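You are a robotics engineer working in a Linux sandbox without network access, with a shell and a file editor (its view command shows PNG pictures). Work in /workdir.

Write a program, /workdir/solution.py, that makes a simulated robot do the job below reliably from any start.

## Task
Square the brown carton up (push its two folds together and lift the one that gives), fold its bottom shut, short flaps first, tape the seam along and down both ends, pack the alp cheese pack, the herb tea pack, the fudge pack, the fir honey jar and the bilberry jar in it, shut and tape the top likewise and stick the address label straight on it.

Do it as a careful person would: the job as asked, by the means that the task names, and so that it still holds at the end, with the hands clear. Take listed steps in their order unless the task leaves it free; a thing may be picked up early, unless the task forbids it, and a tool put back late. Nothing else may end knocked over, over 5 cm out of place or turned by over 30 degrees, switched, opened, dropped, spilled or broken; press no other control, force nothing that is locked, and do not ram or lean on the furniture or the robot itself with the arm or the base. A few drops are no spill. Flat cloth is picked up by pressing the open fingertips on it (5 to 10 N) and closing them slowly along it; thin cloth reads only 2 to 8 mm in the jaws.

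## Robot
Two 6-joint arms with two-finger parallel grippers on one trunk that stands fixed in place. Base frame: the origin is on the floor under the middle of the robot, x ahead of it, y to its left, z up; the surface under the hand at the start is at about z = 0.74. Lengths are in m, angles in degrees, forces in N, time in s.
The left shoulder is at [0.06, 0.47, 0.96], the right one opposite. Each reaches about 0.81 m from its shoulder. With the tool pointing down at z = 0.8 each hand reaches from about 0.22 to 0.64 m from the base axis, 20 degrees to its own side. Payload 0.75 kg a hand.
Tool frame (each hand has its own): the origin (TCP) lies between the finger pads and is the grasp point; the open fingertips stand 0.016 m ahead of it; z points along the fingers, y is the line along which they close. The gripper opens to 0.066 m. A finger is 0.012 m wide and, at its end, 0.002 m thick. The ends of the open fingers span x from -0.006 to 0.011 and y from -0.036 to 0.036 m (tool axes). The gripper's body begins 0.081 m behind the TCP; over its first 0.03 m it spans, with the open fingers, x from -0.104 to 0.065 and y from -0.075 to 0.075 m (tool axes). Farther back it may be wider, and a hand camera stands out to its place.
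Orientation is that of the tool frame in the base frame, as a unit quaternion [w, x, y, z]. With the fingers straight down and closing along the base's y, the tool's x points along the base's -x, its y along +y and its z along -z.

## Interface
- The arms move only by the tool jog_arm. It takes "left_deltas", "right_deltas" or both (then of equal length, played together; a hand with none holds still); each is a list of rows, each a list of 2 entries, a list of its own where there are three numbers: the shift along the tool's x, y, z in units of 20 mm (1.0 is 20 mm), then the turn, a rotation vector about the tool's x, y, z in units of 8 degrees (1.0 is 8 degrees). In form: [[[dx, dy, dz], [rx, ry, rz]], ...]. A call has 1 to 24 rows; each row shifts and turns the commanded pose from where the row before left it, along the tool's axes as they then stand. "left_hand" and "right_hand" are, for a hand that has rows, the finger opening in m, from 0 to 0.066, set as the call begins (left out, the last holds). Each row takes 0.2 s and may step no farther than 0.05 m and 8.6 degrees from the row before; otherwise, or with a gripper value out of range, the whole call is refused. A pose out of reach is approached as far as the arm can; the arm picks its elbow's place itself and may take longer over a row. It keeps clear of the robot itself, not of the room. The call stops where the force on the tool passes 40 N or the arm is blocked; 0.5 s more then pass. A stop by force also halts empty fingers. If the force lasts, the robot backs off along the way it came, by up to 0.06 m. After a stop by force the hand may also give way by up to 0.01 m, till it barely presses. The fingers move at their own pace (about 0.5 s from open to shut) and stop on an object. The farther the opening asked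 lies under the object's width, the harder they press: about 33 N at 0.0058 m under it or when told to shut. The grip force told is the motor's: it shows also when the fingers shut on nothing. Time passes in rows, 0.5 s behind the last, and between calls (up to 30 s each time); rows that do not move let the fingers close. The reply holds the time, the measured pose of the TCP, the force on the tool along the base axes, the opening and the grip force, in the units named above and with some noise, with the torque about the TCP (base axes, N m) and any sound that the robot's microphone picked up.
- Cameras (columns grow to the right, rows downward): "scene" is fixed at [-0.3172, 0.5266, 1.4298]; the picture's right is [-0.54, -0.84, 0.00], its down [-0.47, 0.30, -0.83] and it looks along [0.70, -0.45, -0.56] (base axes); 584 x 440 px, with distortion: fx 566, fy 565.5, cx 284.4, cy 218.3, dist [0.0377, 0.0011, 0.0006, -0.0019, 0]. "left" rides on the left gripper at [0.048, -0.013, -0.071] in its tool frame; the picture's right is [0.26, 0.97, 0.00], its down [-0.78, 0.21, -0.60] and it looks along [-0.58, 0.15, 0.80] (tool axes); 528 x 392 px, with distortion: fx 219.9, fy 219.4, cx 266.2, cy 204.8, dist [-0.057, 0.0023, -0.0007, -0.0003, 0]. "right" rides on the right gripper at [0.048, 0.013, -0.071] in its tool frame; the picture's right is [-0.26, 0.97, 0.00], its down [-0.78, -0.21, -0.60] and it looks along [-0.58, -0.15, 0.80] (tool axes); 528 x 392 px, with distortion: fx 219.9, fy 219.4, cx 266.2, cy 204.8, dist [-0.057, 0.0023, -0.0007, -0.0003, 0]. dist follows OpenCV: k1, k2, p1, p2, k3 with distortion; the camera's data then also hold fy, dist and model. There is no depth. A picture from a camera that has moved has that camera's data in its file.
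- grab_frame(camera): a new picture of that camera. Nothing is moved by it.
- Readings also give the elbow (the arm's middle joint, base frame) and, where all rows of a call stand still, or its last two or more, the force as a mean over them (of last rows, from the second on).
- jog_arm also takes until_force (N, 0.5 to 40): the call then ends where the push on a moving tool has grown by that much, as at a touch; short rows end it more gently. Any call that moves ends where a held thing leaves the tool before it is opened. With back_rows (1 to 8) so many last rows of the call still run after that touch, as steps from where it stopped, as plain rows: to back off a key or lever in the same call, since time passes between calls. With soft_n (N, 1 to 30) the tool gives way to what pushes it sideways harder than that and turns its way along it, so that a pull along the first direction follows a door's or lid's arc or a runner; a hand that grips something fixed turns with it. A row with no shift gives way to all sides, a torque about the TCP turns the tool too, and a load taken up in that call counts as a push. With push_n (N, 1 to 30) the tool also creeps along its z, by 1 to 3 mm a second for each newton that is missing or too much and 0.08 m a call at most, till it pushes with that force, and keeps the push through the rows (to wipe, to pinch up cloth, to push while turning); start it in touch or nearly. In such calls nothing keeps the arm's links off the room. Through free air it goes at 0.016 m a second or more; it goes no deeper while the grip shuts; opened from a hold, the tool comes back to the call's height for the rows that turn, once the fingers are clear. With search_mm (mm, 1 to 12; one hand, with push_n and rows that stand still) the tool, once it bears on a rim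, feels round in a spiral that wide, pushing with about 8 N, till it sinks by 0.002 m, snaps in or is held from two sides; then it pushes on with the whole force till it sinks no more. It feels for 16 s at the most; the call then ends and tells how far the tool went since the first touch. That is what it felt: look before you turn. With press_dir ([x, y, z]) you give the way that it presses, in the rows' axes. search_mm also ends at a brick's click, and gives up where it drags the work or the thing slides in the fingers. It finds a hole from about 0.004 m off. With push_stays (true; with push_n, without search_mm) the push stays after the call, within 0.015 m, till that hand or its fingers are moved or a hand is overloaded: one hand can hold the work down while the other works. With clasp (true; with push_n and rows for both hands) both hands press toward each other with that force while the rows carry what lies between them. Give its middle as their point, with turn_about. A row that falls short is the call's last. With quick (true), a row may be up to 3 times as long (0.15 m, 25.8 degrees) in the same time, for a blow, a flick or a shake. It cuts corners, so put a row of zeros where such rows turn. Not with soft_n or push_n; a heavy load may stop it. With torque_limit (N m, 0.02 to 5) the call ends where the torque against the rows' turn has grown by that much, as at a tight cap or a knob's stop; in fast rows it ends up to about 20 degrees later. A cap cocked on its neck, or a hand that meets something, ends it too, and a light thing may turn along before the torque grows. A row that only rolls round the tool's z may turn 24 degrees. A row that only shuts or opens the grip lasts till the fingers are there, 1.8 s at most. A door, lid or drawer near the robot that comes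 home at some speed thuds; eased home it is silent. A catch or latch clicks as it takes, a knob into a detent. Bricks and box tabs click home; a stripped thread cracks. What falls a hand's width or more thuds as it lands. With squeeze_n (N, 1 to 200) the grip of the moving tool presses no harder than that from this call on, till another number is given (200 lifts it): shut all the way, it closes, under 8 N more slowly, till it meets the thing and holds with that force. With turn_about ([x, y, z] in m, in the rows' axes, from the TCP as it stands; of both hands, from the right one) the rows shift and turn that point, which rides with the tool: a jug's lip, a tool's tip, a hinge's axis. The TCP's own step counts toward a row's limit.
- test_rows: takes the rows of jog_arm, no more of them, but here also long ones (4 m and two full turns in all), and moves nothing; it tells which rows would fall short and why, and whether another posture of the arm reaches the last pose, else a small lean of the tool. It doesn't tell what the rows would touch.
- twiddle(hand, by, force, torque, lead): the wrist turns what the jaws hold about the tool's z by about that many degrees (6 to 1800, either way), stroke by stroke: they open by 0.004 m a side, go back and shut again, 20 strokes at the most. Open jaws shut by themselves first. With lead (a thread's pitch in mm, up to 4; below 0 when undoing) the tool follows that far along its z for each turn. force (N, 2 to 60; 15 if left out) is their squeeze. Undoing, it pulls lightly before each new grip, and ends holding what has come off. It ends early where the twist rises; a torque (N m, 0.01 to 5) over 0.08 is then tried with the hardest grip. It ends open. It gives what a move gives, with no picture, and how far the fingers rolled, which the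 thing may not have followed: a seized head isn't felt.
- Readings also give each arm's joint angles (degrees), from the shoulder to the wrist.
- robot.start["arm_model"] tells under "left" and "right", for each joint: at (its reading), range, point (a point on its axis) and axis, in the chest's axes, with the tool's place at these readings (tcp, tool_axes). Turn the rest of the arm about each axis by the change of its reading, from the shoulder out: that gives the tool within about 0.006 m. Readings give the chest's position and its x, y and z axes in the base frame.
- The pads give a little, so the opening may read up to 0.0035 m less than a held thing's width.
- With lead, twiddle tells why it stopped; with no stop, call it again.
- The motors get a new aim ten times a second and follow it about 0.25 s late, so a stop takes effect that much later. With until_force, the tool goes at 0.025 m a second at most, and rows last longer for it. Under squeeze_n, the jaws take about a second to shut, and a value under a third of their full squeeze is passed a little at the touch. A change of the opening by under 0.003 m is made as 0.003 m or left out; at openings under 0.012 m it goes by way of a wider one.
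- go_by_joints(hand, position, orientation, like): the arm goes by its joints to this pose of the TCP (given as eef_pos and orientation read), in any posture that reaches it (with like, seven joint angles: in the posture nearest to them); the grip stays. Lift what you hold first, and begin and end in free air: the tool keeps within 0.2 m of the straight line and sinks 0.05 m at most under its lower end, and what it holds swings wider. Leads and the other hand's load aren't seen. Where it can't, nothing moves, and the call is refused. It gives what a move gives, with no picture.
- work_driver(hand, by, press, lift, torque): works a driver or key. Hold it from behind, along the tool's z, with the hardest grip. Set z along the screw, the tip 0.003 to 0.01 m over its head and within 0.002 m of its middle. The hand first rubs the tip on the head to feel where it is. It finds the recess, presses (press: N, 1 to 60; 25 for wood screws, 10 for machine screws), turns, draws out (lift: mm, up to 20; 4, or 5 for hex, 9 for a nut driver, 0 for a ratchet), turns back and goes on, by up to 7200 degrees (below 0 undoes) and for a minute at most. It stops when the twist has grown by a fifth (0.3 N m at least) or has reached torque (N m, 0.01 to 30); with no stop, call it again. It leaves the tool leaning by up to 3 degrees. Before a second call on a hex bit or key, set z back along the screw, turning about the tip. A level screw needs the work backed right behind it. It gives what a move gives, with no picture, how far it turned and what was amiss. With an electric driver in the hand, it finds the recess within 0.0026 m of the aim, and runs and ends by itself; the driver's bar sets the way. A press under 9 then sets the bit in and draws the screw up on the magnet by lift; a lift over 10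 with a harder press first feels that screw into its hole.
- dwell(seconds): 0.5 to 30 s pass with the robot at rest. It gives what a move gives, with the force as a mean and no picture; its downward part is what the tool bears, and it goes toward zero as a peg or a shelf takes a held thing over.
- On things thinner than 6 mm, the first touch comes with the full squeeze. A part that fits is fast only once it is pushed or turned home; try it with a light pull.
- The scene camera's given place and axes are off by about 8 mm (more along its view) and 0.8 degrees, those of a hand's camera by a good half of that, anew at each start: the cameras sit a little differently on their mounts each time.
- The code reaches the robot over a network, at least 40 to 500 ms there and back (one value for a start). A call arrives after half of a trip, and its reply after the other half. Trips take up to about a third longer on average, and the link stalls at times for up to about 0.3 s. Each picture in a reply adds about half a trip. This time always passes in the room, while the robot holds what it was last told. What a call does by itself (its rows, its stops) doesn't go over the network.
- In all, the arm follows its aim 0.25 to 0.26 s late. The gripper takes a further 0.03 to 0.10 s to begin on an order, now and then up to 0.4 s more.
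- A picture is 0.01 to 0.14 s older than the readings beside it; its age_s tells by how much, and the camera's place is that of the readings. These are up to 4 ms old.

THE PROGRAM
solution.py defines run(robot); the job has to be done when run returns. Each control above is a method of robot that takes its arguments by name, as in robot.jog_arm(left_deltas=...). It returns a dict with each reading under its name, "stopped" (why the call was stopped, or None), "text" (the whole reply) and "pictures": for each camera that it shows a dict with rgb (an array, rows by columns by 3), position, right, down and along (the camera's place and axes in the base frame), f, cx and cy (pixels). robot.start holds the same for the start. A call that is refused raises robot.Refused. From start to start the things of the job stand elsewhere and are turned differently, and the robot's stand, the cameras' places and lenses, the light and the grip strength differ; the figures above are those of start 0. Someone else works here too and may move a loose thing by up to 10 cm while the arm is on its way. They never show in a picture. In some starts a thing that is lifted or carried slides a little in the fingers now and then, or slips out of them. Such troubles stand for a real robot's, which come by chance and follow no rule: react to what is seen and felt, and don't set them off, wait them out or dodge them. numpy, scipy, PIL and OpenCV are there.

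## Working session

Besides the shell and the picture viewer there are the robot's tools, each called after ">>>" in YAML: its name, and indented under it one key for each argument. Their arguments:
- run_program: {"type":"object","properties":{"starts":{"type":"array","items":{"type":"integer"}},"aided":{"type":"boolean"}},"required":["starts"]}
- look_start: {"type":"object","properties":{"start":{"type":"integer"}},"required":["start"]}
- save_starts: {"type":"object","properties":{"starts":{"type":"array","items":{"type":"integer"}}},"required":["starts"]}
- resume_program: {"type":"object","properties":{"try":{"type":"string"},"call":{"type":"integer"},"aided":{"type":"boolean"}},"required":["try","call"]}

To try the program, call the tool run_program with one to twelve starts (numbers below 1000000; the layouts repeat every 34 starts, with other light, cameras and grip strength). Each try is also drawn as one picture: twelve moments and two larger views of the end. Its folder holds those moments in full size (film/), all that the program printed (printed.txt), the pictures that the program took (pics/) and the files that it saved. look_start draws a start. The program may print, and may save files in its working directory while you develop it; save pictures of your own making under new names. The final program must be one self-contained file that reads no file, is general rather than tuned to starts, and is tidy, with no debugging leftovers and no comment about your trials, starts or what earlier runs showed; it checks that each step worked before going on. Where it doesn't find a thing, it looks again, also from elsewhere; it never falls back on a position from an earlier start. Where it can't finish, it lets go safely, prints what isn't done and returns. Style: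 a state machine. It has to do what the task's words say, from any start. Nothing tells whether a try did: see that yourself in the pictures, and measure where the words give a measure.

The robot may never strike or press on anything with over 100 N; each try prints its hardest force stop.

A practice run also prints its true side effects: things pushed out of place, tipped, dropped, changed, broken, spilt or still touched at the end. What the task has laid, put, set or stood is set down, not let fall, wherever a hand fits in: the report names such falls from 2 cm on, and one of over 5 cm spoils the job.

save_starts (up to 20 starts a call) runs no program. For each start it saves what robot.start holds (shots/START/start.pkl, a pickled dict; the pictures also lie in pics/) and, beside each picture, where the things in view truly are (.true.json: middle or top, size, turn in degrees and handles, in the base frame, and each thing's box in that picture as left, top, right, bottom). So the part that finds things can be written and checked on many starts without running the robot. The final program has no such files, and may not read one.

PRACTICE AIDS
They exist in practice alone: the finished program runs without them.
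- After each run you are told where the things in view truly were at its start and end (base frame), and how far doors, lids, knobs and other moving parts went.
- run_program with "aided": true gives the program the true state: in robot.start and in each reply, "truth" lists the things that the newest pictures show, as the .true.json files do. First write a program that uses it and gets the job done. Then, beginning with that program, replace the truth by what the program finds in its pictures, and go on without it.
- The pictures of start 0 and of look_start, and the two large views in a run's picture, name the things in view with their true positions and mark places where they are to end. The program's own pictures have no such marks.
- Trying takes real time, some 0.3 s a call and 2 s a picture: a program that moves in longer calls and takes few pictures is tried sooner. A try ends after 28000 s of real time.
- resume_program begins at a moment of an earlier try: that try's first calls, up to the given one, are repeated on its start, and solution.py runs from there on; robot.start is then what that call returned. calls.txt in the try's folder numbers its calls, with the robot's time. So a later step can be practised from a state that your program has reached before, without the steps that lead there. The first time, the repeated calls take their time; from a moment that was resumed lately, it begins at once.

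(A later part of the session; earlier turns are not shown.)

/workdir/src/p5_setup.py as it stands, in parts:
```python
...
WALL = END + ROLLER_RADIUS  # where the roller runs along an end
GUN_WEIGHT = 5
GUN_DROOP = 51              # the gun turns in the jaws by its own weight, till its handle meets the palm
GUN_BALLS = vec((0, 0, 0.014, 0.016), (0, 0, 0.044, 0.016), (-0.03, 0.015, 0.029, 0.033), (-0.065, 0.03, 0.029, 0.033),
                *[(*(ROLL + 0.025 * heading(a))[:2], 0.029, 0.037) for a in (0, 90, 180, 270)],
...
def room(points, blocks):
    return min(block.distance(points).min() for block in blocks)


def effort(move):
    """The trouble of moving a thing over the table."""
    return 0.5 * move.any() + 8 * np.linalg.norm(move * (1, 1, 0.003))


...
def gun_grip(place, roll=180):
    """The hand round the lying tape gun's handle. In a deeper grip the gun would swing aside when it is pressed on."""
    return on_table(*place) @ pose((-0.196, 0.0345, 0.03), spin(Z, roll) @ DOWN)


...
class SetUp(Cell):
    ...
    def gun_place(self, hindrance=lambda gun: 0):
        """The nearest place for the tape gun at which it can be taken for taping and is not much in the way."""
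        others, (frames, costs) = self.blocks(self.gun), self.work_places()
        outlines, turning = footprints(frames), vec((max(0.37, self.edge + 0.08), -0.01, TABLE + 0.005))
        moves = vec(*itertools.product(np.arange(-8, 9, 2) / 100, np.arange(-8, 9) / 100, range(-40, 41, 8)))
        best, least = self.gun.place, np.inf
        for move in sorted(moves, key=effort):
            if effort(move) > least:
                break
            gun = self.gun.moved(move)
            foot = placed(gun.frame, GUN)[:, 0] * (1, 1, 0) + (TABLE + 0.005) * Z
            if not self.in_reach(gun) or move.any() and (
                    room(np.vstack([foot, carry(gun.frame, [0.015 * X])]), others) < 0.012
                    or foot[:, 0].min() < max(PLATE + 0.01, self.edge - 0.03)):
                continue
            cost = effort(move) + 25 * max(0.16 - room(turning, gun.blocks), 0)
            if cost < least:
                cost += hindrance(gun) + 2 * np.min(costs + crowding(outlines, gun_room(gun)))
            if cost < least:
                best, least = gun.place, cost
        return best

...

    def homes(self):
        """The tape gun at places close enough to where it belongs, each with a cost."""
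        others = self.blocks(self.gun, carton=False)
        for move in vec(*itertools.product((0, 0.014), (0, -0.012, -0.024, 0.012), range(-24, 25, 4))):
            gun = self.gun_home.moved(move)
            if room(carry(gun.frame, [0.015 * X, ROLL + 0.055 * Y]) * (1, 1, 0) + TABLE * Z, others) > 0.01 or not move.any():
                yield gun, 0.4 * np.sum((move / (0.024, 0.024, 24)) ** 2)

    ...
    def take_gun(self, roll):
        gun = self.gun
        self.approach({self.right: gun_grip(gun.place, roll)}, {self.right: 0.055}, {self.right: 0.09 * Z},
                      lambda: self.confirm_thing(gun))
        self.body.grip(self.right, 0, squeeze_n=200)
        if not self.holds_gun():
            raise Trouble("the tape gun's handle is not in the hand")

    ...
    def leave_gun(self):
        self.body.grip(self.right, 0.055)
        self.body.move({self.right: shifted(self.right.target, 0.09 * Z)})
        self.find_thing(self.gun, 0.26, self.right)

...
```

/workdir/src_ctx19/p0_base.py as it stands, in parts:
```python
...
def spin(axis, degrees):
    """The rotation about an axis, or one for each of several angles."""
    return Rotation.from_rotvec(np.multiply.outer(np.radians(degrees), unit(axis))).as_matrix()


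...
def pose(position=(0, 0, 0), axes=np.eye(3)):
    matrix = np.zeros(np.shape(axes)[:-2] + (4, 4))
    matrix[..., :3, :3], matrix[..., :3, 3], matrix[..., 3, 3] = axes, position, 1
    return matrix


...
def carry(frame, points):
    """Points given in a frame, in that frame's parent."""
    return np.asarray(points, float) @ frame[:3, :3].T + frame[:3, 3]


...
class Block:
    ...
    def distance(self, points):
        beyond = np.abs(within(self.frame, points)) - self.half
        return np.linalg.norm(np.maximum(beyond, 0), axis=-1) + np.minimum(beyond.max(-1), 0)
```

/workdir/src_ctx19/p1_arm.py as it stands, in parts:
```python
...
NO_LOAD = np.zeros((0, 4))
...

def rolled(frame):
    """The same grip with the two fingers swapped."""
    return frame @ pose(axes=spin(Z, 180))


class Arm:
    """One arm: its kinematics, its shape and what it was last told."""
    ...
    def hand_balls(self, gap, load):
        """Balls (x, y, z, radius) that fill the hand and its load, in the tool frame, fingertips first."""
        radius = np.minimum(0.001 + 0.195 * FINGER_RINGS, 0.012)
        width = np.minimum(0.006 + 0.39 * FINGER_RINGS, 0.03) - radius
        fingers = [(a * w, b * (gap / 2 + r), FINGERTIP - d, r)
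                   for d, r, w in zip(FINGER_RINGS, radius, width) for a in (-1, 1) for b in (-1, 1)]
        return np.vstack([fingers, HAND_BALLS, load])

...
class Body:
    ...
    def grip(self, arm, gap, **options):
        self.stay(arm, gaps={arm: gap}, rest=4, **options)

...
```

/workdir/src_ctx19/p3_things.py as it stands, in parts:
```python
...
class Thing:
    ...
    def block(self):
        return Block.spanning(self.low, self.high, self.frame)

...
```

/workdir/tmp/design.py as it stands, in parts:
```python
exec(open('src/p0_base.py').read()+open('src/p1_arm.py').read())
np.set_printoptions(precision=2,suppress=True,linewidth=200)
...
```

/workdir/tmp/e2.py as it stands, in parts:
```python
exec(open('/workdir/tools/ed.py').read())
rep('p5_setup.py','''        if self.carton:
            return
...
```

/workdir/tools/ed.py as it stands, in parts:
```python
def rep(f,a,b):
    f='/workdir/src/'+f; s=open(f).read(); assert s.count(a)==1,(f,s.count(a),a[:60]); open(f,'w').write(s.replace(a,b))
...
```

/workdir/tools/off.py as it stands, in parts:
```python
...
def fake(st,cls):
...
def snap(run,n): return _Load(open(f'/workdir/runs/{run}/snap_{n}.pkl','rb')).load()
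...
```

```bash
cd /workdir && sed -n 150,349p src/p6_shut.py && cat tools/off.py && cat tools/res.py && cat exp/x.py | head -60
```

```text
        if self.carton.upper[1] < LONG_OVER:
            raise Trouble("the long flap does not stay over the short ones", then="fold_short_flaps")

    def push_long_flaps(self):
        """Folds both at once. Where one is ahead, the empty carton would give way, so that hand only backs its wall."""
        least, flaps = min(self.carton.upper[1::2]), {self.left: 3, self.right: 1}
        folded = [flap for flap in (1, 3) if self.upright or self.carton.upper[flap] < least + 12]
        self.push_flaps({arm: (flap, long_stages(least, 91) if flap in folded else [(0, -0.012)] * 10)
                         for arm, flap in flaps.items()}, 7 if len(folded) == 2 else 2, 12)
        self.carton.upper[folded] = SPRUNG

    def fold_long_flaps(self):
        self.measure_flaps(1, 3)
        if max(self.carton.upper[1::2]) < LONG_OVER:
            if self.upright:
                self.tuck()
            elif self.attempt:
                self.push_short_flaps(158)
        for _ in range(3):
            if min(self.carton.upper[1::2]) < LONG_DOWN:
                self.push_long_flaps()
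                self.measure_flaps(1, 3)
            if max(self.carton.upper[1::2]) < LONG_OVER:
                break
        if min(self.carton.upper[1::2]) < LONG_DOWN:
            raise Trouble("the long flaps don't stay down")
        self.carton.upper[::2] = 89

    def hold_gun(self, held):
        """Notes how the tape gun sits in the right hand, or that it has left it."""
        self.held = held
        self.right.hold(*() if held is None else (held, GUN_BALLS, GUN_WEIGHT, 96))
        self.right.push_point = FINGERTIP * Z if held is None else carry(held, ROLLER)

    def lose_gun(self):
        """Notes that the tape gun has slipped out of the hand, to be sought below it."""
        frame = self.right.where @ self.held
        self.gun.place = vec(*frame[:2, 3], azimuth(frame[:3, 0]))
        self.gun_slipped = True
        self.loose.append(self.gun)
        self.hold_gun(None)

    def gun_arc(self):
        """The hand's way up from the lying tape gun, round its nose while that still rests on the table."""
        arc = [shifted(gun_grip(self.gun.place), ahead * heading(self.gun.place[2]) + up * Z)
               for ahead, up in ((0, 0), (0.003, 0.03), (0.02, 0.09), (0.05, 0.15), (0.05, 0.25))]
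        return arc[:2] + [self.right.drawn_in(hand) for hand in arc[2:]]

    def fetch_gun(self):
        """Lifts the tape gun in a light grip, so that it swings nose down, and then grips it hard."""
        if self.held is None:
            self.find_gun()
            if not self.in_reach(self.gun):
                self.shift_gun(self.gun_place())
            self.take_gun(180)
            self.loose.remove(self.gun)
            self.hold_gun(gun_in_hand())
            self.body.move({self.right: self.gun_arc()[1:-1]}, step=0.015, rest=0, squeeze_n=14)
        self.body.move({self.right: self.gun_arc()[-1]}, step=0.015, rest=5)
        self.body.move({self.right: gun_turns()}, step=0.02, rest=0, squeeze_n=200)

    def return_gun(self):
        if self.held is None:
            return
        if self.upright:
            foot = footprints([self.carton.frame])
            homes = [(cost + crowding(foot, gun_room(gun))[0], gun.place) for gun, cost in self.homes() if self.in_reach(gun)]
            self.gun.place = min(homes + [(1.5, self.gun.place)], key=lambda home: home[0])[1]
        right, arc = self.right, self.gun_arc()
        self.travel({right: gun_turns()[-1]})
        self.body.move({right: [gun_turns()[0], arc[-1]]}, step=0.02, rest=0)
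        self.body.move({right: arc[-2::-1]}, step=0.01, rest=3)
        self.hold_gun(None)
        self.loose.append(self.gun)
        self.leave_gun()

    def check_tape(self):
        """Looks at the seam and at both ends. Tape that is missing or broken is laid afresh."""
        views = self.inspect(0.02, (1, 6, 1, 6), SHUT)
        frame = self.carton.frame
        for arm, flap in (self.left, 0), (self.right, 2):
            outward = self.carton.outward(flap)
            views += self.look(frame[:3, 3] + END * outward + 0.035 * Z, 0.21,
                               {arm: azimuth(outward) - vec(48, 35, 20, 0)}, elevations=(28, 38))[:1]
        for name, (points, normal) in TAPE_COURSE.items():
            contrast = np.fmax.reduce([stripe_contrast(view, frame, points, normal) for view in views])
            say(name, (contrast * 100).round())
            if np.mean(contrast < 0.06) > 0.1:
                raise Trouble(f"there is not enough tape on the {name}", then="place_for_taping")
        return "peel_label" if self.upright else None

    def roller(self, along, up, tilt):
        """The right hand's pose for a stage of the roller."""
        aside = self.swerve - wrist_flex(tilt)
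        return self.carton.frame @ shifted(roller_at(along, up, tilt), aside * Y) @ np.linalg.inv(self.held)

    def sight_gun(self):
        """Sees the tape gun and the carton together, so that the roller comes down right on the seam."""
        point, seam = carry(self.carton.frame, (-0.14, 0, 0.08)), azimuth(self.carton.frame[:3, 0])
        views = self.look(point, 0.3, {self.left: seam - vec(90, 75, 60)}, elevations=(40, 50, 60))
        views += self.look(point, 0.3, {self.left: seam - vec(20, 0, -15)}, elevations=(40, 50, 60))[:1]
        self.find_carton(views, 0.006, 3, 1, (1, 4, 1, 4), SHUT if self.attempt else ())

        def held(values):
            return nudge(values[3:]) @ gun_in_hand(values[0], (values[1], 0, values[2]))

        fits = [fit(views, lambda values: placed(self.right.where @ held(values), GUN), "anything",
                    np.r_[GUN_DROOP + more, np.zeros(8)], (6, 0.012, 0.006, 0.002, 0.002, 0.002, 1, 1, 1), 0.03,
                    hiders=self.hiders(self.gun), creases=True) for more in (0, -9, 9, 18)]
        result = max(fits, key=lambda found: found.support)
        say('gun', result.values, round(result.support, 2), result.marks, true_gun(self))
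        if result.support < 0.5:
            raise Trouble("the tape gun does not show in the hand", then="return_gun" if self.attempt else None)
        self.hold_gun(held(result.values))

    def sweep(self, stages):
        """The balls that the right arm fills as the roller goes through some stages."""
        centres, radii = self.right.balls(self.right.joints([self.roller(*stage) for stage in stages])[0])
        return centres.reshape(1, -1, 3), np.tile(radii, len(stages))

    def press_down(self, hands, gap, force, other):
        """The left hand comes down on the carton's top in the easiest of some poses, given in the carton's frame."""
        left, frame = self.left, self.carton.frame
        goal = frame @ self.choose(left, lambda hand: [shifted(frame @ hand, 0.06 * Z), frame @ hand], zip(hands),
                                   self.blocks(carton=False), gap=gap, other=other)[0]
        self.approach({left: shifted(goal, 0.008 * Z)}, {left: gap}, {left: 0.06 * Z}, step=0.01)
        self.body.move({left: shifted(goal, 0.003 * Z)}, rows=4, rest=2, push={left: -force * Z})

    def lift_left(self):
        left = self.left
        self.body.move({left: shifted(left.where, 0.02 * Z) @ pose(-0.04 * Z)}, step=0.01, push={left: 0 * Z})

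    def roll(self, stages, force, step=0.006, rest=1):
        """Leads the roller through stages (along, up, tilt), pushing along and up with the two forces given.

        Tells how far along and up it has got.
        """
        right, axes = self.right, self.carton.frame[:3, :3]
        self.body.move({right: [self.roller(*stage) for stage in stages]}, step=step, turn=3, rest=rest,
                       push={right: axes @ (force[0], 0, force[1])})
        along, aside, up = within(self.carton.frame, carry(right.where, right.push_point))
        self.swerve = np.clip(self.swerve - 0.5 * (aside + wrist_flex(stages[-1][2])), -0.015, 0.015)
        say(np.round(stages[-1], 3), self.body.reply.get('heard') or '', self.snap('scene') and true_gun(self))
        return along, up - TOP

    def round_edge(self, stages, force, passed):
        """Moves the pressed roller on by small steps till it rolls round an edge. Tells whether that was felt."""
        return any(passed(*self.roll([stage], force, rest=0)) for stage in stages)

    def tape(self):
        """Holds the long flaps down and draws the tape up the far end, along the seam and down the near end."""
        if self.held is None:
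            return "fetch_gun"
        self.swerve = 0.0
        self.travel({self.right: self.roller(-WALL - 0.04, -0.02, 0)})
        self.sight_gun()
        if self.taping_costs([self.carton.frame])[0] > 1.2:
            raise Trouble("the carton has got out of the tape gun's reach", then="return_gun")
        self.press_down([at_tip(vec(0.08, 0, TOP), axes_from(-Z - lean * X, Y) @ spin(Z, roll))
                         for lean in (0.55, 0.4) for roll in ROLLS], OPEN, 8, self.sweep([(-0.045, ROLLER_RADIUS, 8)]))
        try:
            self.lay_tape()
        except Trouble:
            self.tear_off()
            raise
        self.lift_left()

    def tear_off(self):
        """Takes the tape gun up and away while the left hand still holds the carton, which cuts the tape."""
        right = self.right
        outward = unit((carry(right.where, right.push_point) - self.carton.frame[:3, 3]) * (1, 1, 0))
        self.body.move({right: [right.drawn_in(shifted(right.where, 0.015 * outward + up * Z)) for up in (0.015, 0.07, 0.13)]},
                       step=0.012, push={right: 0 * Z})

    def lay_tape(self):
        body, right, wall, top = self.body, self.right, WALL, ROLLER_RADIUS
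        self.roll([(-wall - 0.012, -LEG - 0.004, -3)], (0, 0), 0.012)
        body.trim(right, tolerance=0.003)
        self.roll([(-wall, -LEG + 0.012, -3)], (6, 0), 0.003, 2)
        pressed, _ = self.roll([(-wall, -0.008, 0)], (6, 0))
        if not self.round_edge([(-wall + 1.5 * max(up - 0.008, 0), up, 0) for up in np.arange(-0.002, 0.03, 0.0025)], (6, 0),
                               lambda along, _: along > pressed + 0.01):
            raise Trouble("the roller does not get round the carton's edge")
        self.carton.upper[:] = 90
        self.swerve -= TOP_SWERVE
        self.roll([(-0.075, top, 6)], (0, -8), 0.012)
        self.roll([(-0.04, top, 8)], (0, -8))
        self.lift_left()
        self.press_down([at_tip(vec(0, -0.066, TOP), leaning(lean, toward) @ spin(Z, roll))
                         for lean, toward in ((42, -65), (48, -75)) for roll in ROLLS], 0, 5,
                        self.sweep([(-0.04, top, 8), (0.02, top, 20), (0.07, top, 32)]))
        for along, tilt in (0.02, 20), (0.07, 34):
            self.roll([(along, top, tilt)], (0, -8))
        _, level = self.roll([(0.115, top, 54)], (0, -8))
        self.round_edge([(along, top, 58) for along in np.arange(0.12, 0.156, 0.004)], (0, -7.5), lambda _, up: up < level - 0.008)
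        for up in -0.012, -0.025, -0.04, -LEG:
            self.roll([(wall, up, 63)], (-4.5, 0), 0.005)
        self.roll([(wall + 0.012, -LEG, 63)], (0, 0), 0.004, 0)
        self.roll([(wall + 0.03, -0.04, 52), (wall + 0.04, -0.01, 40)], (0, 0), 0.008)
        self.roll([(wall + 0.035, 0.02, 32), (wall + 0.02, 0.05, 25), (wall - 0.01, 0.08, 20)], (0, 0), 0.012)
"""offline access to a run's pictures"""
import sys,glob,json,pickle,time,os
exec(''.join(open(f).read() for f in sorted(glob.glob('/workdir/src/p[0-9]_*.py'))))
np.set_printoptions(precision=3,suppress=True,linewidth=220)
def rawpic(f):
    d=json.load(open(f[:-4]+'.json')); d['rgb']=cv2.imread(f)[...,::-1].copy(); return d
class Rig:
    def __init__(s,run):
        s.dir=f'/workdir/runs/{run}'; s.shots=pickle.load(open(s.dir+'/shots.pkl','rb'))
        files=sorted((f for f in glob.glob(s.dir+'/pics/*.png') if not os.path.basename(f).startswith('000_')),key=lambda f:int(os.path.basename(f).split('_')[0]))
        s.files=files[len(files)-len(s.shots):]
        s.arms=[Arm('left'),Arm('right')]; s.cams=[Camera('left',s.arms[0]),Camera('right',s.arms[1]),Camera('scene')]
        s.truth={t['name']:t for e in s.shots for t in e['truth'] or []}
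    def view(s,k):
        e=s.shots[k]
        for a,q,l in zip(s.arms,e['read'],e['load']): a.read=q; a.load=l
        v=View([c for c in s.cams if c.name==e['cam']][0],rawpic(s.files[k]),s.arms,e['gap']); v.truth={t['name']:t for t in e['truth'] or []}; v.n=e['n']; return v
def flat_true(T):
    c=T['brown carton']; a=c['yaw']+90; return np.r_[(vec(*c['centre'])-0.085*heading(a+90))[:2],a]
def draw(v,shapes,colour=None,col=(255,0,255)):
    im=v.rgb[...,::-1].copy()
    if colour: im=(im*(0.35+0.65*v.likeness(colour)[...,None])).astype(np.uint8)
    im[(v.open==0)&(np.indices(v.open.shape).sum(0)%4==0)]=(160,60,0)
    for sh in shapes:
        f,p,w=rim_marks(sh,0.006); loc=placed(np.linalg.inv(v.frame()),sh); P=np.einsum('nk,nkj->nj',p,loc[f]); u=v.pixels(P)
        ok=(P[:,2]>0.02)&(first_hit(loc,v.rays(u))>P[:,2]-0.006)
        for x,y in u[ok]:
            if 0<=x<im.shape[1]-1 and 0<=y<im.shape[0]-1: cv2.circle(im,(int(round(x*8)),int(round(y*8))),7,col,-1,cv2.LINE_AA,3)
    return im
def sheet(ims,cols,scale=0.6,name='/workdir/tmp/m.png'):
    w,h=int(528*scale),int(392*scale); ims=[cv2.resize(i,(w,h),interpolation=cv2.INTER_AREA) for i in ims]; ims+=[ims[0]*0]*(-len(ims)%cols)
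    cv2.imwrite(name,np.vstack([np.hstack(ims[i:i+cols]) for i in range(0,len(ims),cols)]))
def survey(st):
    cal=pickle.load(open('/workdir/tmp/cal.pkl','rb'))[st]; r=Rig(f'044_start{st}')
    for a,o in zip(r.arms,cal[0]): a.offsets=o
    for c,(k,t) in zip(r.cams,cal[1]): c.correction,c.table_colour=k,t
    r.V=[r.view(k) for k in range(len(r.shots))]; r.flat=cal[2]; r.fix=on_table(*cal[2])@np.linalg.inv(on_table(*flat_true(r.truth))); return r
def crop(v,shapes,centre,size=0.2,out=380,colour=None):
    loc=within(v.frame(),centre); u=v.pixels(loc); k=out/(2*size*v.focus[0]/np.linalg.norm(loc)); M=np.array([[k,0,out/2-k*u[0]],[0,k,out/2-k*u[1]]])
    im=v.rgb[...,::-1]
    if colour: im=(im*(0.35+0.65*v.likeness(colour)[...,None])).astype(np.uint8)
    im=cv2.warpAffine(np.ascontiguousarray(im),M,(out,out),flags=cv2.INTER_CUBIC)
    for sh in shapes:
        f,p,w=rim_marks(sh,size/35); L=placed(np.linalg.inv(v.frame()),sh); P=np.einsum('nk,nkj->nj',p,L[f]); q=v.pixels(P)
        ok=(P[:,2]>0.02)&(first_hit(L,v.rays(q))>P[:,2]-0.004)
        for x,y in np.clip(q[ok]*k+M[:,2],-99,9999): cv2.circle(im,(int(x*8),int(y*8)),7,(255,255,0),-1,cv2.LINE_AA,3)
    return im
def tiles(ims,cols,name='/workdir/tmp/m.png'):
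    ims=list(ims)+[ims[0]*0]*(-len(ims)%cols); cv2.imwrite(name,np.vstack([np.hstack(ims[i:i+cols]) for i in range(0,len(ims),cols)]))
def nearest(V,p,n):
    def cost(v):
        loc=within(v.frame(),p); return np.linalg.norm(loc)/v.focus[0]*220+9*(v.sample(v.open,v.pixels(loc)[None])[0]<.9 or loc[2]<0)+0.2*np.linalg.norm(loc[:2])/np.linalg.norm(loc)
    return sorted(V,key=cost)[:n]
import types
def fake(st,cls):
    sys.path.insert(0,'/workdir/tools'); import layouts as LY
    L=pickle.load(open('/workdir/tmp/lay.pkl','rb'))[st]; T={**L['T'],**LY.layout(st)}; c=cls(types.SimpleNamespace(start=pickle.load(open(f'/workdir/shots/{st}/start.pkl','rb'))))
    o,_,_,a=LY.carton(T); c.flat=np.r_[o,a]; c.loose=[]; c.missing=[]
    for g in c.goods+[c.gun,c.label]:
        t=T.get(g.name if g is not c.gun else 'red tape gun')
        if not t: c.missing.append(g.name); continue
        F=on_table(*t['centre'][:2],t['yaw']+90*(g is c.label))
        if g is c.gun: F=F@pose((0.141,-0.051,0))
        g.place=np.r_[F[:2,3],wrap(azimuth(F[:3,0]))]; c.loose.append(g)
    foot=T['leaflet']['centre'][0]-0.115 if 'leaflet' in T else 0.66
    c.edge=foot-0.42; c.fixed=[Block.spanning((0,-0.36,-0.1),(0.2,0.36,0.31),pose((foot-0.01,0,TABLE),spin(Y,22)))]
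    if L['leaflet'] is not None: c.edge=L['edge']; c.fixed[0].frame=L['leaflet']
    M=pickle.load(open('/workdir/tmp/lay2.pkl','rb'))[st]
    if L['leaflet'] is None:
        if 'leaflet' not in T:
            foot=max(M['leaflet'][0,3]-0.12,max(g.place[0] for g in c.goods)+0.07,c.flat[0]+0.24); c.fixed=[Block.spanning((0,-0.36,-0.1),(0.2,0.36,0.31),pose((foot-0.01,0,TABLE),spin(Y,22)))]
        c.edge=M['edge']
    if c.gun.place is None and M['gun'] is not None: c.gun.place=M['gun']; c.loose.append(c.gun)
    if c.gun.place is None: c.gun.place=c.flat+(0.18,-0.34,0); c.gun.place[2]=0; c.loose.append(c.gun)
    c.gun_home=None
    for a in c.arms: a.aim=RESTING.copy()
    return c
class _Load(pickle.Unpickler):
    def persistent_load(s,name): return None if name=='tap' else globals()[name]
def snap(run,n): return _Load(open(f'/workdir/runs/{run}/snap_{n}.pkl','rb')).load()
def say(*a): print(' '.join(' '.join(map(str,a)).split()).replace('[ ','[').replace('. ',' ').replace('.]',']'))
def rig(run):
    r=Rig(run); ex=pickle.load(open(r.dir+'/extra.pkl','rb'))
    for a,o in zip(r.arms,ex['offsets']): a.offsets=o
    for c,(k,t) in zip(r.cams,ex['cams']): c.correction,c.table_colour=k,t
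    r.fits=ex['fits']; r.upto=lambda n,k=3:[r.view(i) for i in [i for i,e in enumerate(r.shots) if e['n']<=n][-k:]]; return r
"""res.py RUN_startN:call[:until[:state]] ... : builds a solution.py that resumes whichever of these moments it is started from"""
import sys,pickle,os
rows=[]
for a in sys.argv[1:]:
    p=a.split(':')+['','']; L=pickle.load(open(f'/workdir/runs/{p[0]}/log.pkl','rb')); e=[e for e in L if e['n']<=int(p[1])][-1]
    assert os.path.exists(f'/workdir/runs/{p[0]}/snap_{p[1]}.pkl'),a
    rows.append((list(map(float,e['left']['pos']))+list(map(float,e['right']['pos']))+[e['t']/1000],p[0],int(p[1]),p[2] or 'done',p[3] or None))
extra=open('/workdir/exp/x.py').read() if os.environ.get('X') else 'fix=None\n'
open('/workdir/exp/r.py','w').write(extra+f'''def main(robot):
    s=robot.start; here=np.r_[s['left_eef_pos'],s['right_eef_pos'],s['time']/1000]
    _,run,call,until,state=min({rows!r},key=lambda r:np.linalg.norm(here-r[0]))
    print('RESUME',run,call); drive(robot,(run,call),until=until,state=state,fix=fix)
''')
os.system('bash /workdir/tools/mk.sh r')
# name, flex at (50,58,63), wall force, grip height
VARIANTS=[('flat',(4,4,4),5,25),('back',(8,6,2),5,25),('soft',(4,8,18),3,25),('high',(4,8,18),5,30),('flat',(4,4,4),5,25),('back',(8,6,2),5,25),('soft',(4,8,18),3,25),('high',(4,8,18),5,30)]
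VAR=[VARIANTS[0]]
def wrist_flex(tilt): return np.interp(tilt,(0,50,58,63),(1,*VAR[0][1]))/1000
_grip=gun_grip
def gun_grip(place,roll=180): return shifted(_grip(place,roll),(VAR[0][3]-25)/1000*Z)
_roll=Shut.roll
def roll2(self,stages,force,*a,**k):
    if force==(-5,0): force=(-VAR[0][2],0)
    return _roll(self,stages,force,*a,**k)
Shut.roll=roll2
def fix(job):
    for v in job.fields.values(): v.rgb=v.brightness=v.roughness=None
    for k,v in enumerate(VARIANTS):
        VAR[0]=v; say('VARIANT',v[0]); job.state='place_for_taping'; job.failures.clear()
        if k: job.failures['tape',job.upright,job.packed]=1
        while job.state not in('check_tape','done'): job.step()
    job.state='done'
```

```bash
cd /workdir && cat > tmp/g1.py <<'E'
exec(open('/workdir/tools/off.py').read())
for st in range(34):
    c=fake(st,Job)
    out=[]
    for gap in 0.055,0.045:
        for roll in 0,180:
            b=c.right.hand_balls(gap,NO_LOAD)
            out.append((c.label.block.distance(carry(gun_grip(c.gun.place,roll),b[:,:3]))-b[:,3]).min() if c.label.place is not None else np.nan)
    print(st,(np.array(out)*1000).round(),c.missing)
j=snap('082_start107',579)
for gap in 0.055,0.045:
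    b=j.right.hand_balls(gap,NO_LOAD)
    print(j.gun.place,j.gun_home.place,(j.label.block.distance(carry(gun_grip(j.gun.place,180),b[:,:3]))-b[:,3]).min(),(j.label.block.distance(carry(gun_grip(j.gun_home.place,180),b[:,:3]))-b[:,3]).min())
E
python3 tmp/g1.py
```

```text
0 [84. 84. 84. 84.] []
1 [32. 32. 33. 33.] ['tape gun']
2 [36. 36. 41. 41.] ['tape gun']
3 [11. 11. 16. 16.] ['tape gun']
4 [81. 81. 81. 81.] []
5 [32. 32. 33. 33.] ['tape gun']
6 [61. 61. 61. 61.] ['tape gun']
7 [47. 47. 47. 47.] []
8 [54. 54. 55. 56.] []
9 [32. 32. 33. 33.] ['tape gun']
10 [21. 21. 26. 26.] ['tape gun']
11 [15. 15. 20. 20.] ['tape gun']
12 [83. 83. 83. 83.] ['tape gun']
13 [54. 54. 54. 54.] []
14 [22. 22. 27. 27.] []
15 [32. 32. 33. 33.] ['tape gun']
16 [37. 37. 37. 37.] ['tape gun']
17 [41. 41. 45. 45.] ['tape gun']
18 [33. 33. 34. 34.] []
19 [47. 47. 47. 47.] []
20 [61. 61. 61. 61.] []
21 [45. 45. 49. 49.] []
22 [36. 36. 36. 36.] ['tape gun']
23 [24. 24. 29. 29.] ['tape gun']
24 [46. 46. 51. 51.] ['tape gun']
25 [22. 22. 27. 27.] []
26 [61. 61. 61. 61.] []
27 [11. 11. 16. 16.] ['tape gun']
28 [16. 16. 21. 21.] ['tape gun']
29 [32. 32. 33. 33.] ['tape gun']
30 [31. 31. 34. 34.] ['tape gun']
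31 [72. 72. 76. 76.] ['tape gun']
32 [22. 22. 27. 27.] []
33 [49. 49. 49. 49.] ['tape gun']
[ 0.58  -0.306  7.53 ] [ 0.542 -0.283  4.697] -0.012834611461626594 0.0210010184275322
[ 0.58  -0.306  7.53 ] [ 0.542 -0.283  4.697] -0.00787643524049808 0.025985029711554142
```

```bash
cd /workdir && python3 - <<'E'
exec(open('/workdir/tools/ed.py').read())
rep('p5_setup.py','''GUN_WEIGHT = 5
''','''GUN_WEIGHT = 5
GUN_GAP = 0.046             # the opening with which the hand goes round the gun's handle
''')
rep('p5_setup.py','''            cost = effort(move) + 25 * max(0.16 - room(turning, gun.blocks), 0)
''','''            cost = effort(move) + 25 * max(0.16 - room(turning, gun.blocks), 0) + self.cramped(gun)
''')
rep('p5_setup.py','''    def homes(self):
''','''    def cramped(self, gun):
        """A cost that grows as the hand that takes the tape gun comes close to the label feeder."""
        balls = self.right.hand_balls(GUN_GAP, NO_LOAD)
        clear = self.label.block.distance(carry(gun_grip(gun.place), balls[:, :3])) - balls[:, 3]
        return 2 * max(1 - clear.min() / 0.012, 0) ** 2

    def homes(self):
''')
rep('p5_setup.py','''yield gun, 0.4 * np.sum((move / (0.024, 0.024, 24)) ** 2)''','''yield gun, 0.4 * np.sum((move / (0.024, 0.024, 24)) ** 2) + self.cramped(gun)''')
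rep('p5_setup.py','''{self.right: 0.055}, {self.right: 0.09 * Z},''','''{self.right: GUN_GAP}, {self.right: 0.09 * Z},''')
rep('p5_setup.py','''self.body.grip(self.right, 0.055)''','''self.body.grip(self.right, GUN_GAP)''')
rep('p1_arm.py','''def rolled(frame):
    """The same grip with the two fingers swapped."""
    return frame @ pose(axes=spin(Z, 180))


''','')
E
grep -n "rolled" src/*.py exp/j.py tools/*.py | head; ls runs/081_start102/ | head -20; grep -v "^$" runs/081_start102/printed.txt | tail -12; ls runs/082_start102 | head -50
```

```text
calls.txt
film
film.png
pics
printed.txt
solution.py
While trying to take up the goods: the arm stopped: stopped in row 8 (left hand): the held thing left the tool; the commanded pose is now the measured one.
While trying to take up the goods: the fir honey jar has been moved.
While trying to take up the goods: the fir honey jar has been moved.
While trying to take up the goods: the fir honey jar has been moved.
While trying to take up the goods: the fir honey jar is not in the hand.
While trying to take up the goods: the fir honey jar has been moved.
Giving up at the carton's top, with 3 of 5 goods packed. Not done: take up the goods, and all that follows it.
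calls.txt
extra.pkl
film
film.png
log.pkl
pics
printed.txt
shots.pkl
snap_0.pkl
snap_121.pkl
snap_125.pkl
snap_145.pkl
snap_181.pkl
snap_199.pkl
snap_203.pkl
snap_216.pkl
snap_289.pkl
snap_298.pkl
snap_308.pkl
snap_332.pkl
snap_356.pkl
snap_383.pkl
snap_39.pkl
snap_395.pkl
snap_415.pkl
snap_428.pkl
snap_448.pkl
snap_459.pkl
snap_479.pkl
snap_492.pkl
snap_509.pkl
snap_520.pkl
snap_539.pkl
snap_562.pkl
snap_605.pkl
snap_609.pkl
snap_621.pkl
snap_694.pkl
snap_703.pkl
snap_713.pkl
snap_726.pkl
snap_746.pkl
snap_78.pkl
snap_793.pkl
snap_794.pkl
solution.py
```

```bash
cd /workdir && cat src/dev.py && cat tmp/tl.py && cat src/p0_base.py | sed -n 1,123p
```

```text
# ================================================================ development wrapper
import pickle, time, traceback, io, os
np.set_printoptions(precision=3, suppress=True, linewidth=200)
class Tap:
    def __init__(s, robot):
        s.robot, s.start, s.Refused, s.n, s.truth, s.shots, s.last, s.fresh = robot, robot.start, robot.Refused, 0, {}, [], robot.start, []
        s.keep(robot.start)
    def keep(s, r):
        if 'truth' in r: s.fresh = r['truth']
        for t in r.get('truth') or []: s.truth[t['name']] = dict(t, n=s.n)
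        if 'left_eef_pos' in r: s.last = r
    def __getattr__(s, name):
        f = getattr(s.robot, name)
        def call(**k):
            r = f(**k); s.n += 1; s.keep(r)
            if 'left_eef_pos' in r: LOG.append(dict(n=s.n, t=r['time'], truth=r.get('truth'), stopped=r['stopped'], heard=r.get('heard'), text=' '.join(f'{x}: {r[x]}' for x in r if 'reach' in x), **{h: dict(pos=r[h+'_eef_pos'], quat=r[h+'_orientation'], q=r[h+'_joint angles'], F=r[h+'_contact_force'], gap=r[h+'_finger_gap'], aim=a.aim.copy(), off=a.offsets.copy(), push=a.push.copy()) for h, a in zip(('left','right'), BODY[0].arms)}))
            if name == 'jog_arm' and LOG[-1]['text']: print('      REACH', s.n, LOG[-1]['text'][:300])
            if name == 'grab_frame':
                b = BODY[0]
                s.shots.append(dict(n=s.n, cam=k['camera'], truth=r.get('truth'), read=[a.read.copy() for a in b.arms], gap=[b.opening(a) for a in b.arms], load=[a.load for a in b.arms], offsets=[a.offsets.copy() for a in b.arms]))
            return r
        return call
class Dump(pickle.Pickler):
    def persistent_id(s, o):
        if isinstance(o, Tap): return 'tap'
        if isinstance(o, type) and globals().get(o.__name__) is o and o.__module__ == Tap.__module__: return o.__name__
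class Load(pickle.Unpickler):
    def persistent_load(s, name): return TAP[0] if name == 'tap' else globals()[name]
TAP, BODY, LOG, VERBOSE = [], [], [], False
_init = Body.__init__
def _body(s, robot): BODY[:] = [s]; _init(s, robot)
Body.__init__ = _body
def run(robot):
    TAP[:] = [Tap(robot)]; t0 = time.time()
    try: main(TAP[0])
    except Exception as e: print('EXC', repr(e)[:300], [(f.name, f.lineno) for f in traceback.extract_tb(e.__traceback__)][2:])
    pickle.dump(TAP[0].shots, open('shots.pkl', 'wb')); pickle.dump(LOG, open('log.pkl', 'wb')); print(f'calls {TAP[0].n} real {time.time()-t0:.0f}s cpu {time.process_time():.0f}s'); print(' ' * 6000)

def say(*a): print(f'[{TAP[0].n} {BODY[0].reply["time"]:.0f}s]',' '.join(' '.join(map(str,a)).split()).replace('[ ','[').replace('. ',' ').replace('.]',']'))
def wall(): return ([t['now'] for t in TAP[0].fresh if t['name'] in('brown carton left wall','brown carton right wall')]+[None])[0]
def true_box():
    T={t['name'][13:]:t for t in TAP[0].fresh or [] if t['name'].startswith('brown carton')}
    V={'back bottom flap':(-.056,0,.08675),'front bottom flap':(-.056,0,-.08675),'back top flap':(.056,0,.08675),'front top flap':(.056,0,-.08675),
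       'left bottom flap':(-.052,.12175,0),'right bottom flap':(-.052,-.12175,0),'left top flap':(.052,.12175,0),'right top flap':(.052,-.12175,0)}
    a=[(V[k],T[k]['pivot']) for k in V if k in T]
    if len(a)<3: return 'unseen'
    m=np.array([x[0] for x in a]); w=np.array([x[1] for x in a]); R=Rotation.align_vectors(w-w.mean(0),m-m.mean(0))[0].as_matrix(); c=w.mean(0)-R@m.mean(0)
    ax=[t['axis'] for k,t in T.items() if k[:4] in('back','fron') and 'flap' in k]
    return f"{c} az {wrap(azimuth(vec(*ax[0]))-90,180)+90 if ax else 0:.0f} up {R[2,0]:.2f} "+' '.join(f"{k[0]}{k.split()[1][0].upper()}{t['now']:.0f}" for k,t in sorted(T.items()) if 'now' in t and abs(t['now'])>1.5)
_found=Carton.found
def found(s,views,*a):
    c,r=_found(s,views,*a); say('  box',c.frame[:3,3],f'az {wrap(azimuth(c.frame[:3,0])-90,180)+90:.0f} sh {c.shear:.0f}',c.upper.round(),f'sup {r.support:.2f}','| true',true_box())
    FITS.append(dict(n=TAP[0].n,k=len(views),frame=c.frame,shear=c.shear,upper=c.upper.copy(),lower=c.lower,before=(s.frame,s.shear,s.upper.copy()),args=a)); return c,r
Carton.found=found; FITS=[]
_find=Thing.find
def find(s,views,*a):
    ok=_find(s,views,*a); t=TAP[0].truth.get(s.name if 'gun' not in s.name else 'red tape gun')
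    if len(views)<10 or not ok: say('  thing',s.name,ok and s.place,t and (t['centre'],t.get('yaw')))
    return ok
Thing.find=find
def drive(robot,resume=None,until='done',state=None,fix=None):
    if resume:
        robot.n=resume[1]; job=Load(open(f'/workdir/runs/{resume[0]}/snap_{resume[1]}.pkl','rb')).load(); BODY[:]=[job.body]
        for a in job.arms:
            for k,v in Arm(a.name).__dict__.items(): a.__dict__.setdefault(k,v)
        if not hasattr(job,'fields'):
            st=pickle.load(open(f"/workdir/shots/{int(resume[0].split('start')[1])%34}/start.pkl",'rb')); b=Body.__new__(Body); b.left,b.right=b.arms=Arm('left'),Arm('right'); b.sounds=[]; b.note(st)
            job.fields={a:View(Camera(a.name,c),st['pictures'][a.name],[c],[OPEN]) for a,c in zip(job.arms,b.arms)}
        if state: job.state=state
        if fix: fix(job)
    else: job=Job(robot)
    for v in job.fields.values(): v.rgb=v.brightness=v.roughness=None
    try:
        while job.state not in(until,'done'):
            Dump(open(f'snap_{robot.n}.pkl','wb')).dump(job); say(job.state); job.step()
        Dump(open(f'snap_{robot.n}.pkl','wb')).dump(job); say('end')
    finally:
        pickle.dump(dict(fits=FITS,offsets=[a.offsets for a in job.arms],cams=[(c.correction,c.table_colour) for c in job.cameras.values()]),open('extra.pkl','wb'))
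    return job
def true_carton(job):
    T={t['name'][13:]:t for t in TAP[0].fresh or [] if t['name'].startswith('brown carton')}
    V={'back bottom flap':(-.056,0,.08675),'front bottom flap':(-.056,0,-.08675),'back top flap':(.056,0,.08675),'front top flap':(.056,0,-.08675),
       'left bottom flap':(-.052,.12175,0),'right bottom flap':(-.052,-.12175,0),'left top flap':(.052,.12175,0),'right top flap':(.052,-.12175,0)}
    P={'':(0,0,-.08675),'back wall':(0,0,.08675),'left wall':(0,.12175,0),'right wall':(0,-.12175,0)}
    a=[(V[k],T[k]['pivot']) for k in V if k in T]+[(P[k],T[k]['centre']) for k in P if k in T]
    if len(a)<3: return None
    m=np.array([x[0] for x in a]); w=np.array([x[1] for x in a]); R=Rotation.align_vectors(w-w.mean(0),m-m.mean(0))[0].as_matrix(); c=w.mean(0)-R@m.mean(0)
    x=R[:,1]*np.sign(R[:,1]@job.carton.frame[:3,0]); z=R[:,0]*np.sign(R[:,0]@job.carton.frame[:3,2])
    return pose(c,np.column_stack([x,np.cross(z,x),z]))
def true_gun_frame(job):
    t=[t for t in TAP[0].fresh or [] if t['name']=='red tape gun']
    if not t: return None
    t=t[0]; c=vec(*t['centre']); v=c-vec(*t['handles'][0]); y=-job.right.where[:3,1]
    R=Rotation.align_vectors([unit(v),y],[unit(vec(0.094,0.0163,0)),Y],weights=[10,1])[0].as_matrix()
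    return pose(c-R@vec(-0.141,0.051,0.029),R)
def true_gun(job):
    G,C=true_gun_frame(job),true_carton(job)
    if G is None or C is None: return 'unseen'
    b=within(job.carton.frame,carry(job.right.where@job.held,ROLLER))-TOP*Z
    fl=[round(t['now']) for t in TAP[0].fresh if 'flap' in t['name'] and t['name'][13:17] in('back','fron') and ('top' if job.upright else 'bottom') in t['name']]
    return f"true {((within(C,carry(G,ROLLER))-TOP*Z)*1000).round()} own {(b*1000).round()} box {(C[:3,3]*1000).round()} {azimuth(C[:3,0]):.0f} {min(fl+[99])} F {(job.body.force(job.right)@C[:3,:3]).round()} {(job.body.force(job.left)@C[:3,:3]).round()}"
def mark(job): Dump(open(f'snap_{TAP[0].n}.pkl','wb')).dump(job); say('mark')
def true_thing(job, thing):
    t=[t for t in (job.snap('left','right','scene') and 0 or TAP[0].truth.values()) if t['name']==thing.name and t['n']>TAP[0].n-3]; C=true_carton(job)
    if not t or C is None: return 'unseen'
    return f"{(within(C,vec(*t[0]['centre']))*1000).round()} yaw {wrap(t[0].get('yaw',0)-azimuth(C[:3,0]),180):.0f} box {(C[:3,3]*1000).round()} {azimuth(C[:3,0]):.0f} { {k:v for k,v in t[0].items() if k not in ('name','box','centre','yaw','n','size')} }"
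def true_label(job):
    t=[t for t in TAP[0].fresh or [] if t['name']=='address label']; C=true_carton(job)
    if C is None: C=job.carton.frame
    if not t: return 'unseen'
    return f"{((within(C,vec(*t[0]['centre']))-TOP*Z)*1000).round()} yaw {wrap(t[0].get('yaw',0)+90-azimuth(C[:3,0]),180):.0f} tilt {t[0].get('tilt')} {t[0].get('foot_top_z')}"
import sys,cv2,numpy as np,glob
run=sys.argv[1]; cols=int(sys.argv[2]); sc=float(sys.argv[3]); ims=[]
for n in sys.argv[4:]:
    f=glob.glob(f'/workdir/runs/{run}/pics/{int(n):03d}_*.png')[0]
    im=cv2.resize(cv2.imread(f),(int(528*sc),int(392*sc)),interpolation=cv2.INTER_AREA); cv2.putText(im,n,(4,16),0,0.55,(0,255,255),2); ims.append(im)
ims+=[ims[0]*0]*(-len(ims)%cols)
cv2.imwrite('/workdir/tmp/m.png',np.vstack([np.hstack(ims[i:i+cols]) for i in range(0,len(ims),cols)]))
"""Sets up a carton, packs it, tapes it shut and labels it, with two arms and their cameras.

Lengths are in m, angles in degrees, forces in N. Poses are 4 x 4 matrices in the base frame.
"""
import itertools
from collections import Counter
from contextlib import suppress
from dataclasses import dataclass, field, replace

import cv2
import numpy as np
from scipy.ndimage import map_coordinates
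from scipy.spatial.transform import Rotation

X, Y, Z = np.eye(3)
TABLE = 0.74


class Trouble(Exception):
    """A step did not go as it should. then names the state to go back to, unless that is the same one."""

    def __init__(self, message, then=None):
        super().__init__(message)
        self.then = then


class NoWay(Trouble):
    """None of the ways that were thought of is within reach and clear."""


# ---------------------------------------------------------------- geometry

def vec(*values):
    return np.array(values, float)


def unit(v):
    return v / np.linalg.norm(v, axis=-1, keepdims=True)


def sin(degrees):
    return np.sin(np.radians(degrees))


def cos(degrees):
    return np.cos(np.radians(degrees))


def wrap(degrees, period=360):
    return (degrees + period / 2) % period - period / 2


def azimuth(v):
    return np.degrees(np.arctan2(v[..., 1], v[..., 0]))


def heading(degrees):
    return vec(cos(degrees), sin(degrees), 0)


def spin(axis, degrees):
    """The rotation about an axis, or one for each of several angles."""
    return Rotation.from_rotvec(np.multiply.outer(np.radians(degrees), unit(axis))).as_matrix()


def rotation(rotation_vector):
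    return Rotation.from_rotvec(rotation_vector, degrees=True).as_matrix()


def turn_between(a, b):
    """The rotation vector from pose a to pose b, in the axes of a."""
    relative = np.swapaxes(a[..., :3, :3], -1, -2) @ b[..., :3, :3]
    return Rotation.from_matrix(relative).as_rotvec(degrees=True)


def axes_from(z, y):
    """Axes with the given z, and y as near to the given one as it can be."""
    z = unit(z)
    y = unit(y - z * (y @ z))
    return np.column_stack([np.cross(y, z), y, z])


def pose(position=(0, 0, 0), axes=np.eye(3)):
    matrix = np.zeros(np.shape(axes)[:-2] + (4, 4))
    matrix[..., :3, :3], matrix[..., :3, 3], matrix[..., 3, 3] = axes, position, 1
    return matrix


def shifted(frame, shift):
    return pose(shift) @ frame


def carry(frame, points):
    """Points given in a frame, in that frame's parent."""
    return np.asarray(points, float) @ frame[:3, :3].T + frame[:3, 3]


def within(frame, points):
    """Points given in a frame's parent, in that frame."""
    return (np.asarray(points, float) - frame[:3, 3]) @ frame[:3, :3]


def between(a, b, shares):
    """The poses at these shares of the straight way from a to b."""
    shares = np.asarray(shares, float)[:, None]
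    return pose(a[:3, 3] + shares * (b[:3, 3] - a[:3, 3]), a[:3, :3] @ rotation(shares * turn_between(a, b)))


@dataclass
class Block:
    """A cuboid that the arms have to keep clear of."""
    frame: np.ndarray
    half: np.ndarray

    @classmethod
    def spanning(cls, low, high, frame=np.eye(4)):
        low, high = vec(*low), vec(*high)
        return cls(frame @ pose((low + high) / 2), (high - low) / 2)

    def distance(self, points):
        beyond = np.abs(within(self.frame, points)) - self.half
        return np.linalg.norm(np.maximum(beyond, 0), axis=-1) + np.minimum(beyond.max(-1), 0)
```

```bash
cd /workdir && ls runs/081_start102/pics | sed -n '/^49[0-9]/,$p' | grep png | tr '\n' ' '; sed -n '495,520p' runs/081_start102/calls.txt | cut -c1-160
```

```text
490_right.png 491_scene.png 497_left.png 498_scene.png 500_left.png 501_scene.png 503_left.png 504_scene.png 506_left.png 507_scene.png 510_left.png 511_scene.png 513_left.png 514_right.png 515_scene.png 521_left.png 522_scene.png 524_left.png 525_scene.png 527_left.png 528_scene.png 530_left.png 531_scene.png 534_left.png 535_scene.png 537_left.png 538_scene.png 540_left.png 541_right.png 542_scene.png 548_left.png 549_scene.png 551_left.png 552_scene.png 555_left.png 556_scene.png 558_left.png 559_scene.png 561_left.png 562_scene.png 565_left.png 566_scene.png 568_left.png 569_right.png 570_scene.png 582_left.png 583_scene.png 585_left.png 586_scene.png 588_left.png 589_scene.png 591_left.png 592_scene.png 595_left.png 596_scene.png 598_left.png 599_scene.png 601_left.png 602_right.png 603_scene.png 495 920.4 s grab_frame
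496 925.1 s jog_arm
497 925.3 s grab_frame
498 925.6 s grab_frame
499 931.3 s jog_arm
500 932.4 s jog_arm
501 932.6 s grab_frame
502 933.0 s grab_frame
503 939.2 s jog_arm
504 939.4 s grab_frame
505 939.7 s grab_frame
506 944.7 s jog_arm
507 944.9 s grab_frame
508 945.2 s grab_frame
509 945.6 s grab_frame
510 947.5 s jog_arm
511 949.8 s jog_arm
512 950.9 s jog_arm
513 952.1 s jog_arm
514 954.3 s jog_arm
515 954.5 s grab_frame
516 954.8 s grab_frame
517 956.9 s jog_arm
518 957.2 s grab_frame
519 957.5 s grab_frame
520 963.1 s jog_arm
```

```bash
cd /workdir && python3 tmp/tl.py 081_start102 3 0.8 497 498 500 503 506 510 548 582 595
```

```text
(no output)
```

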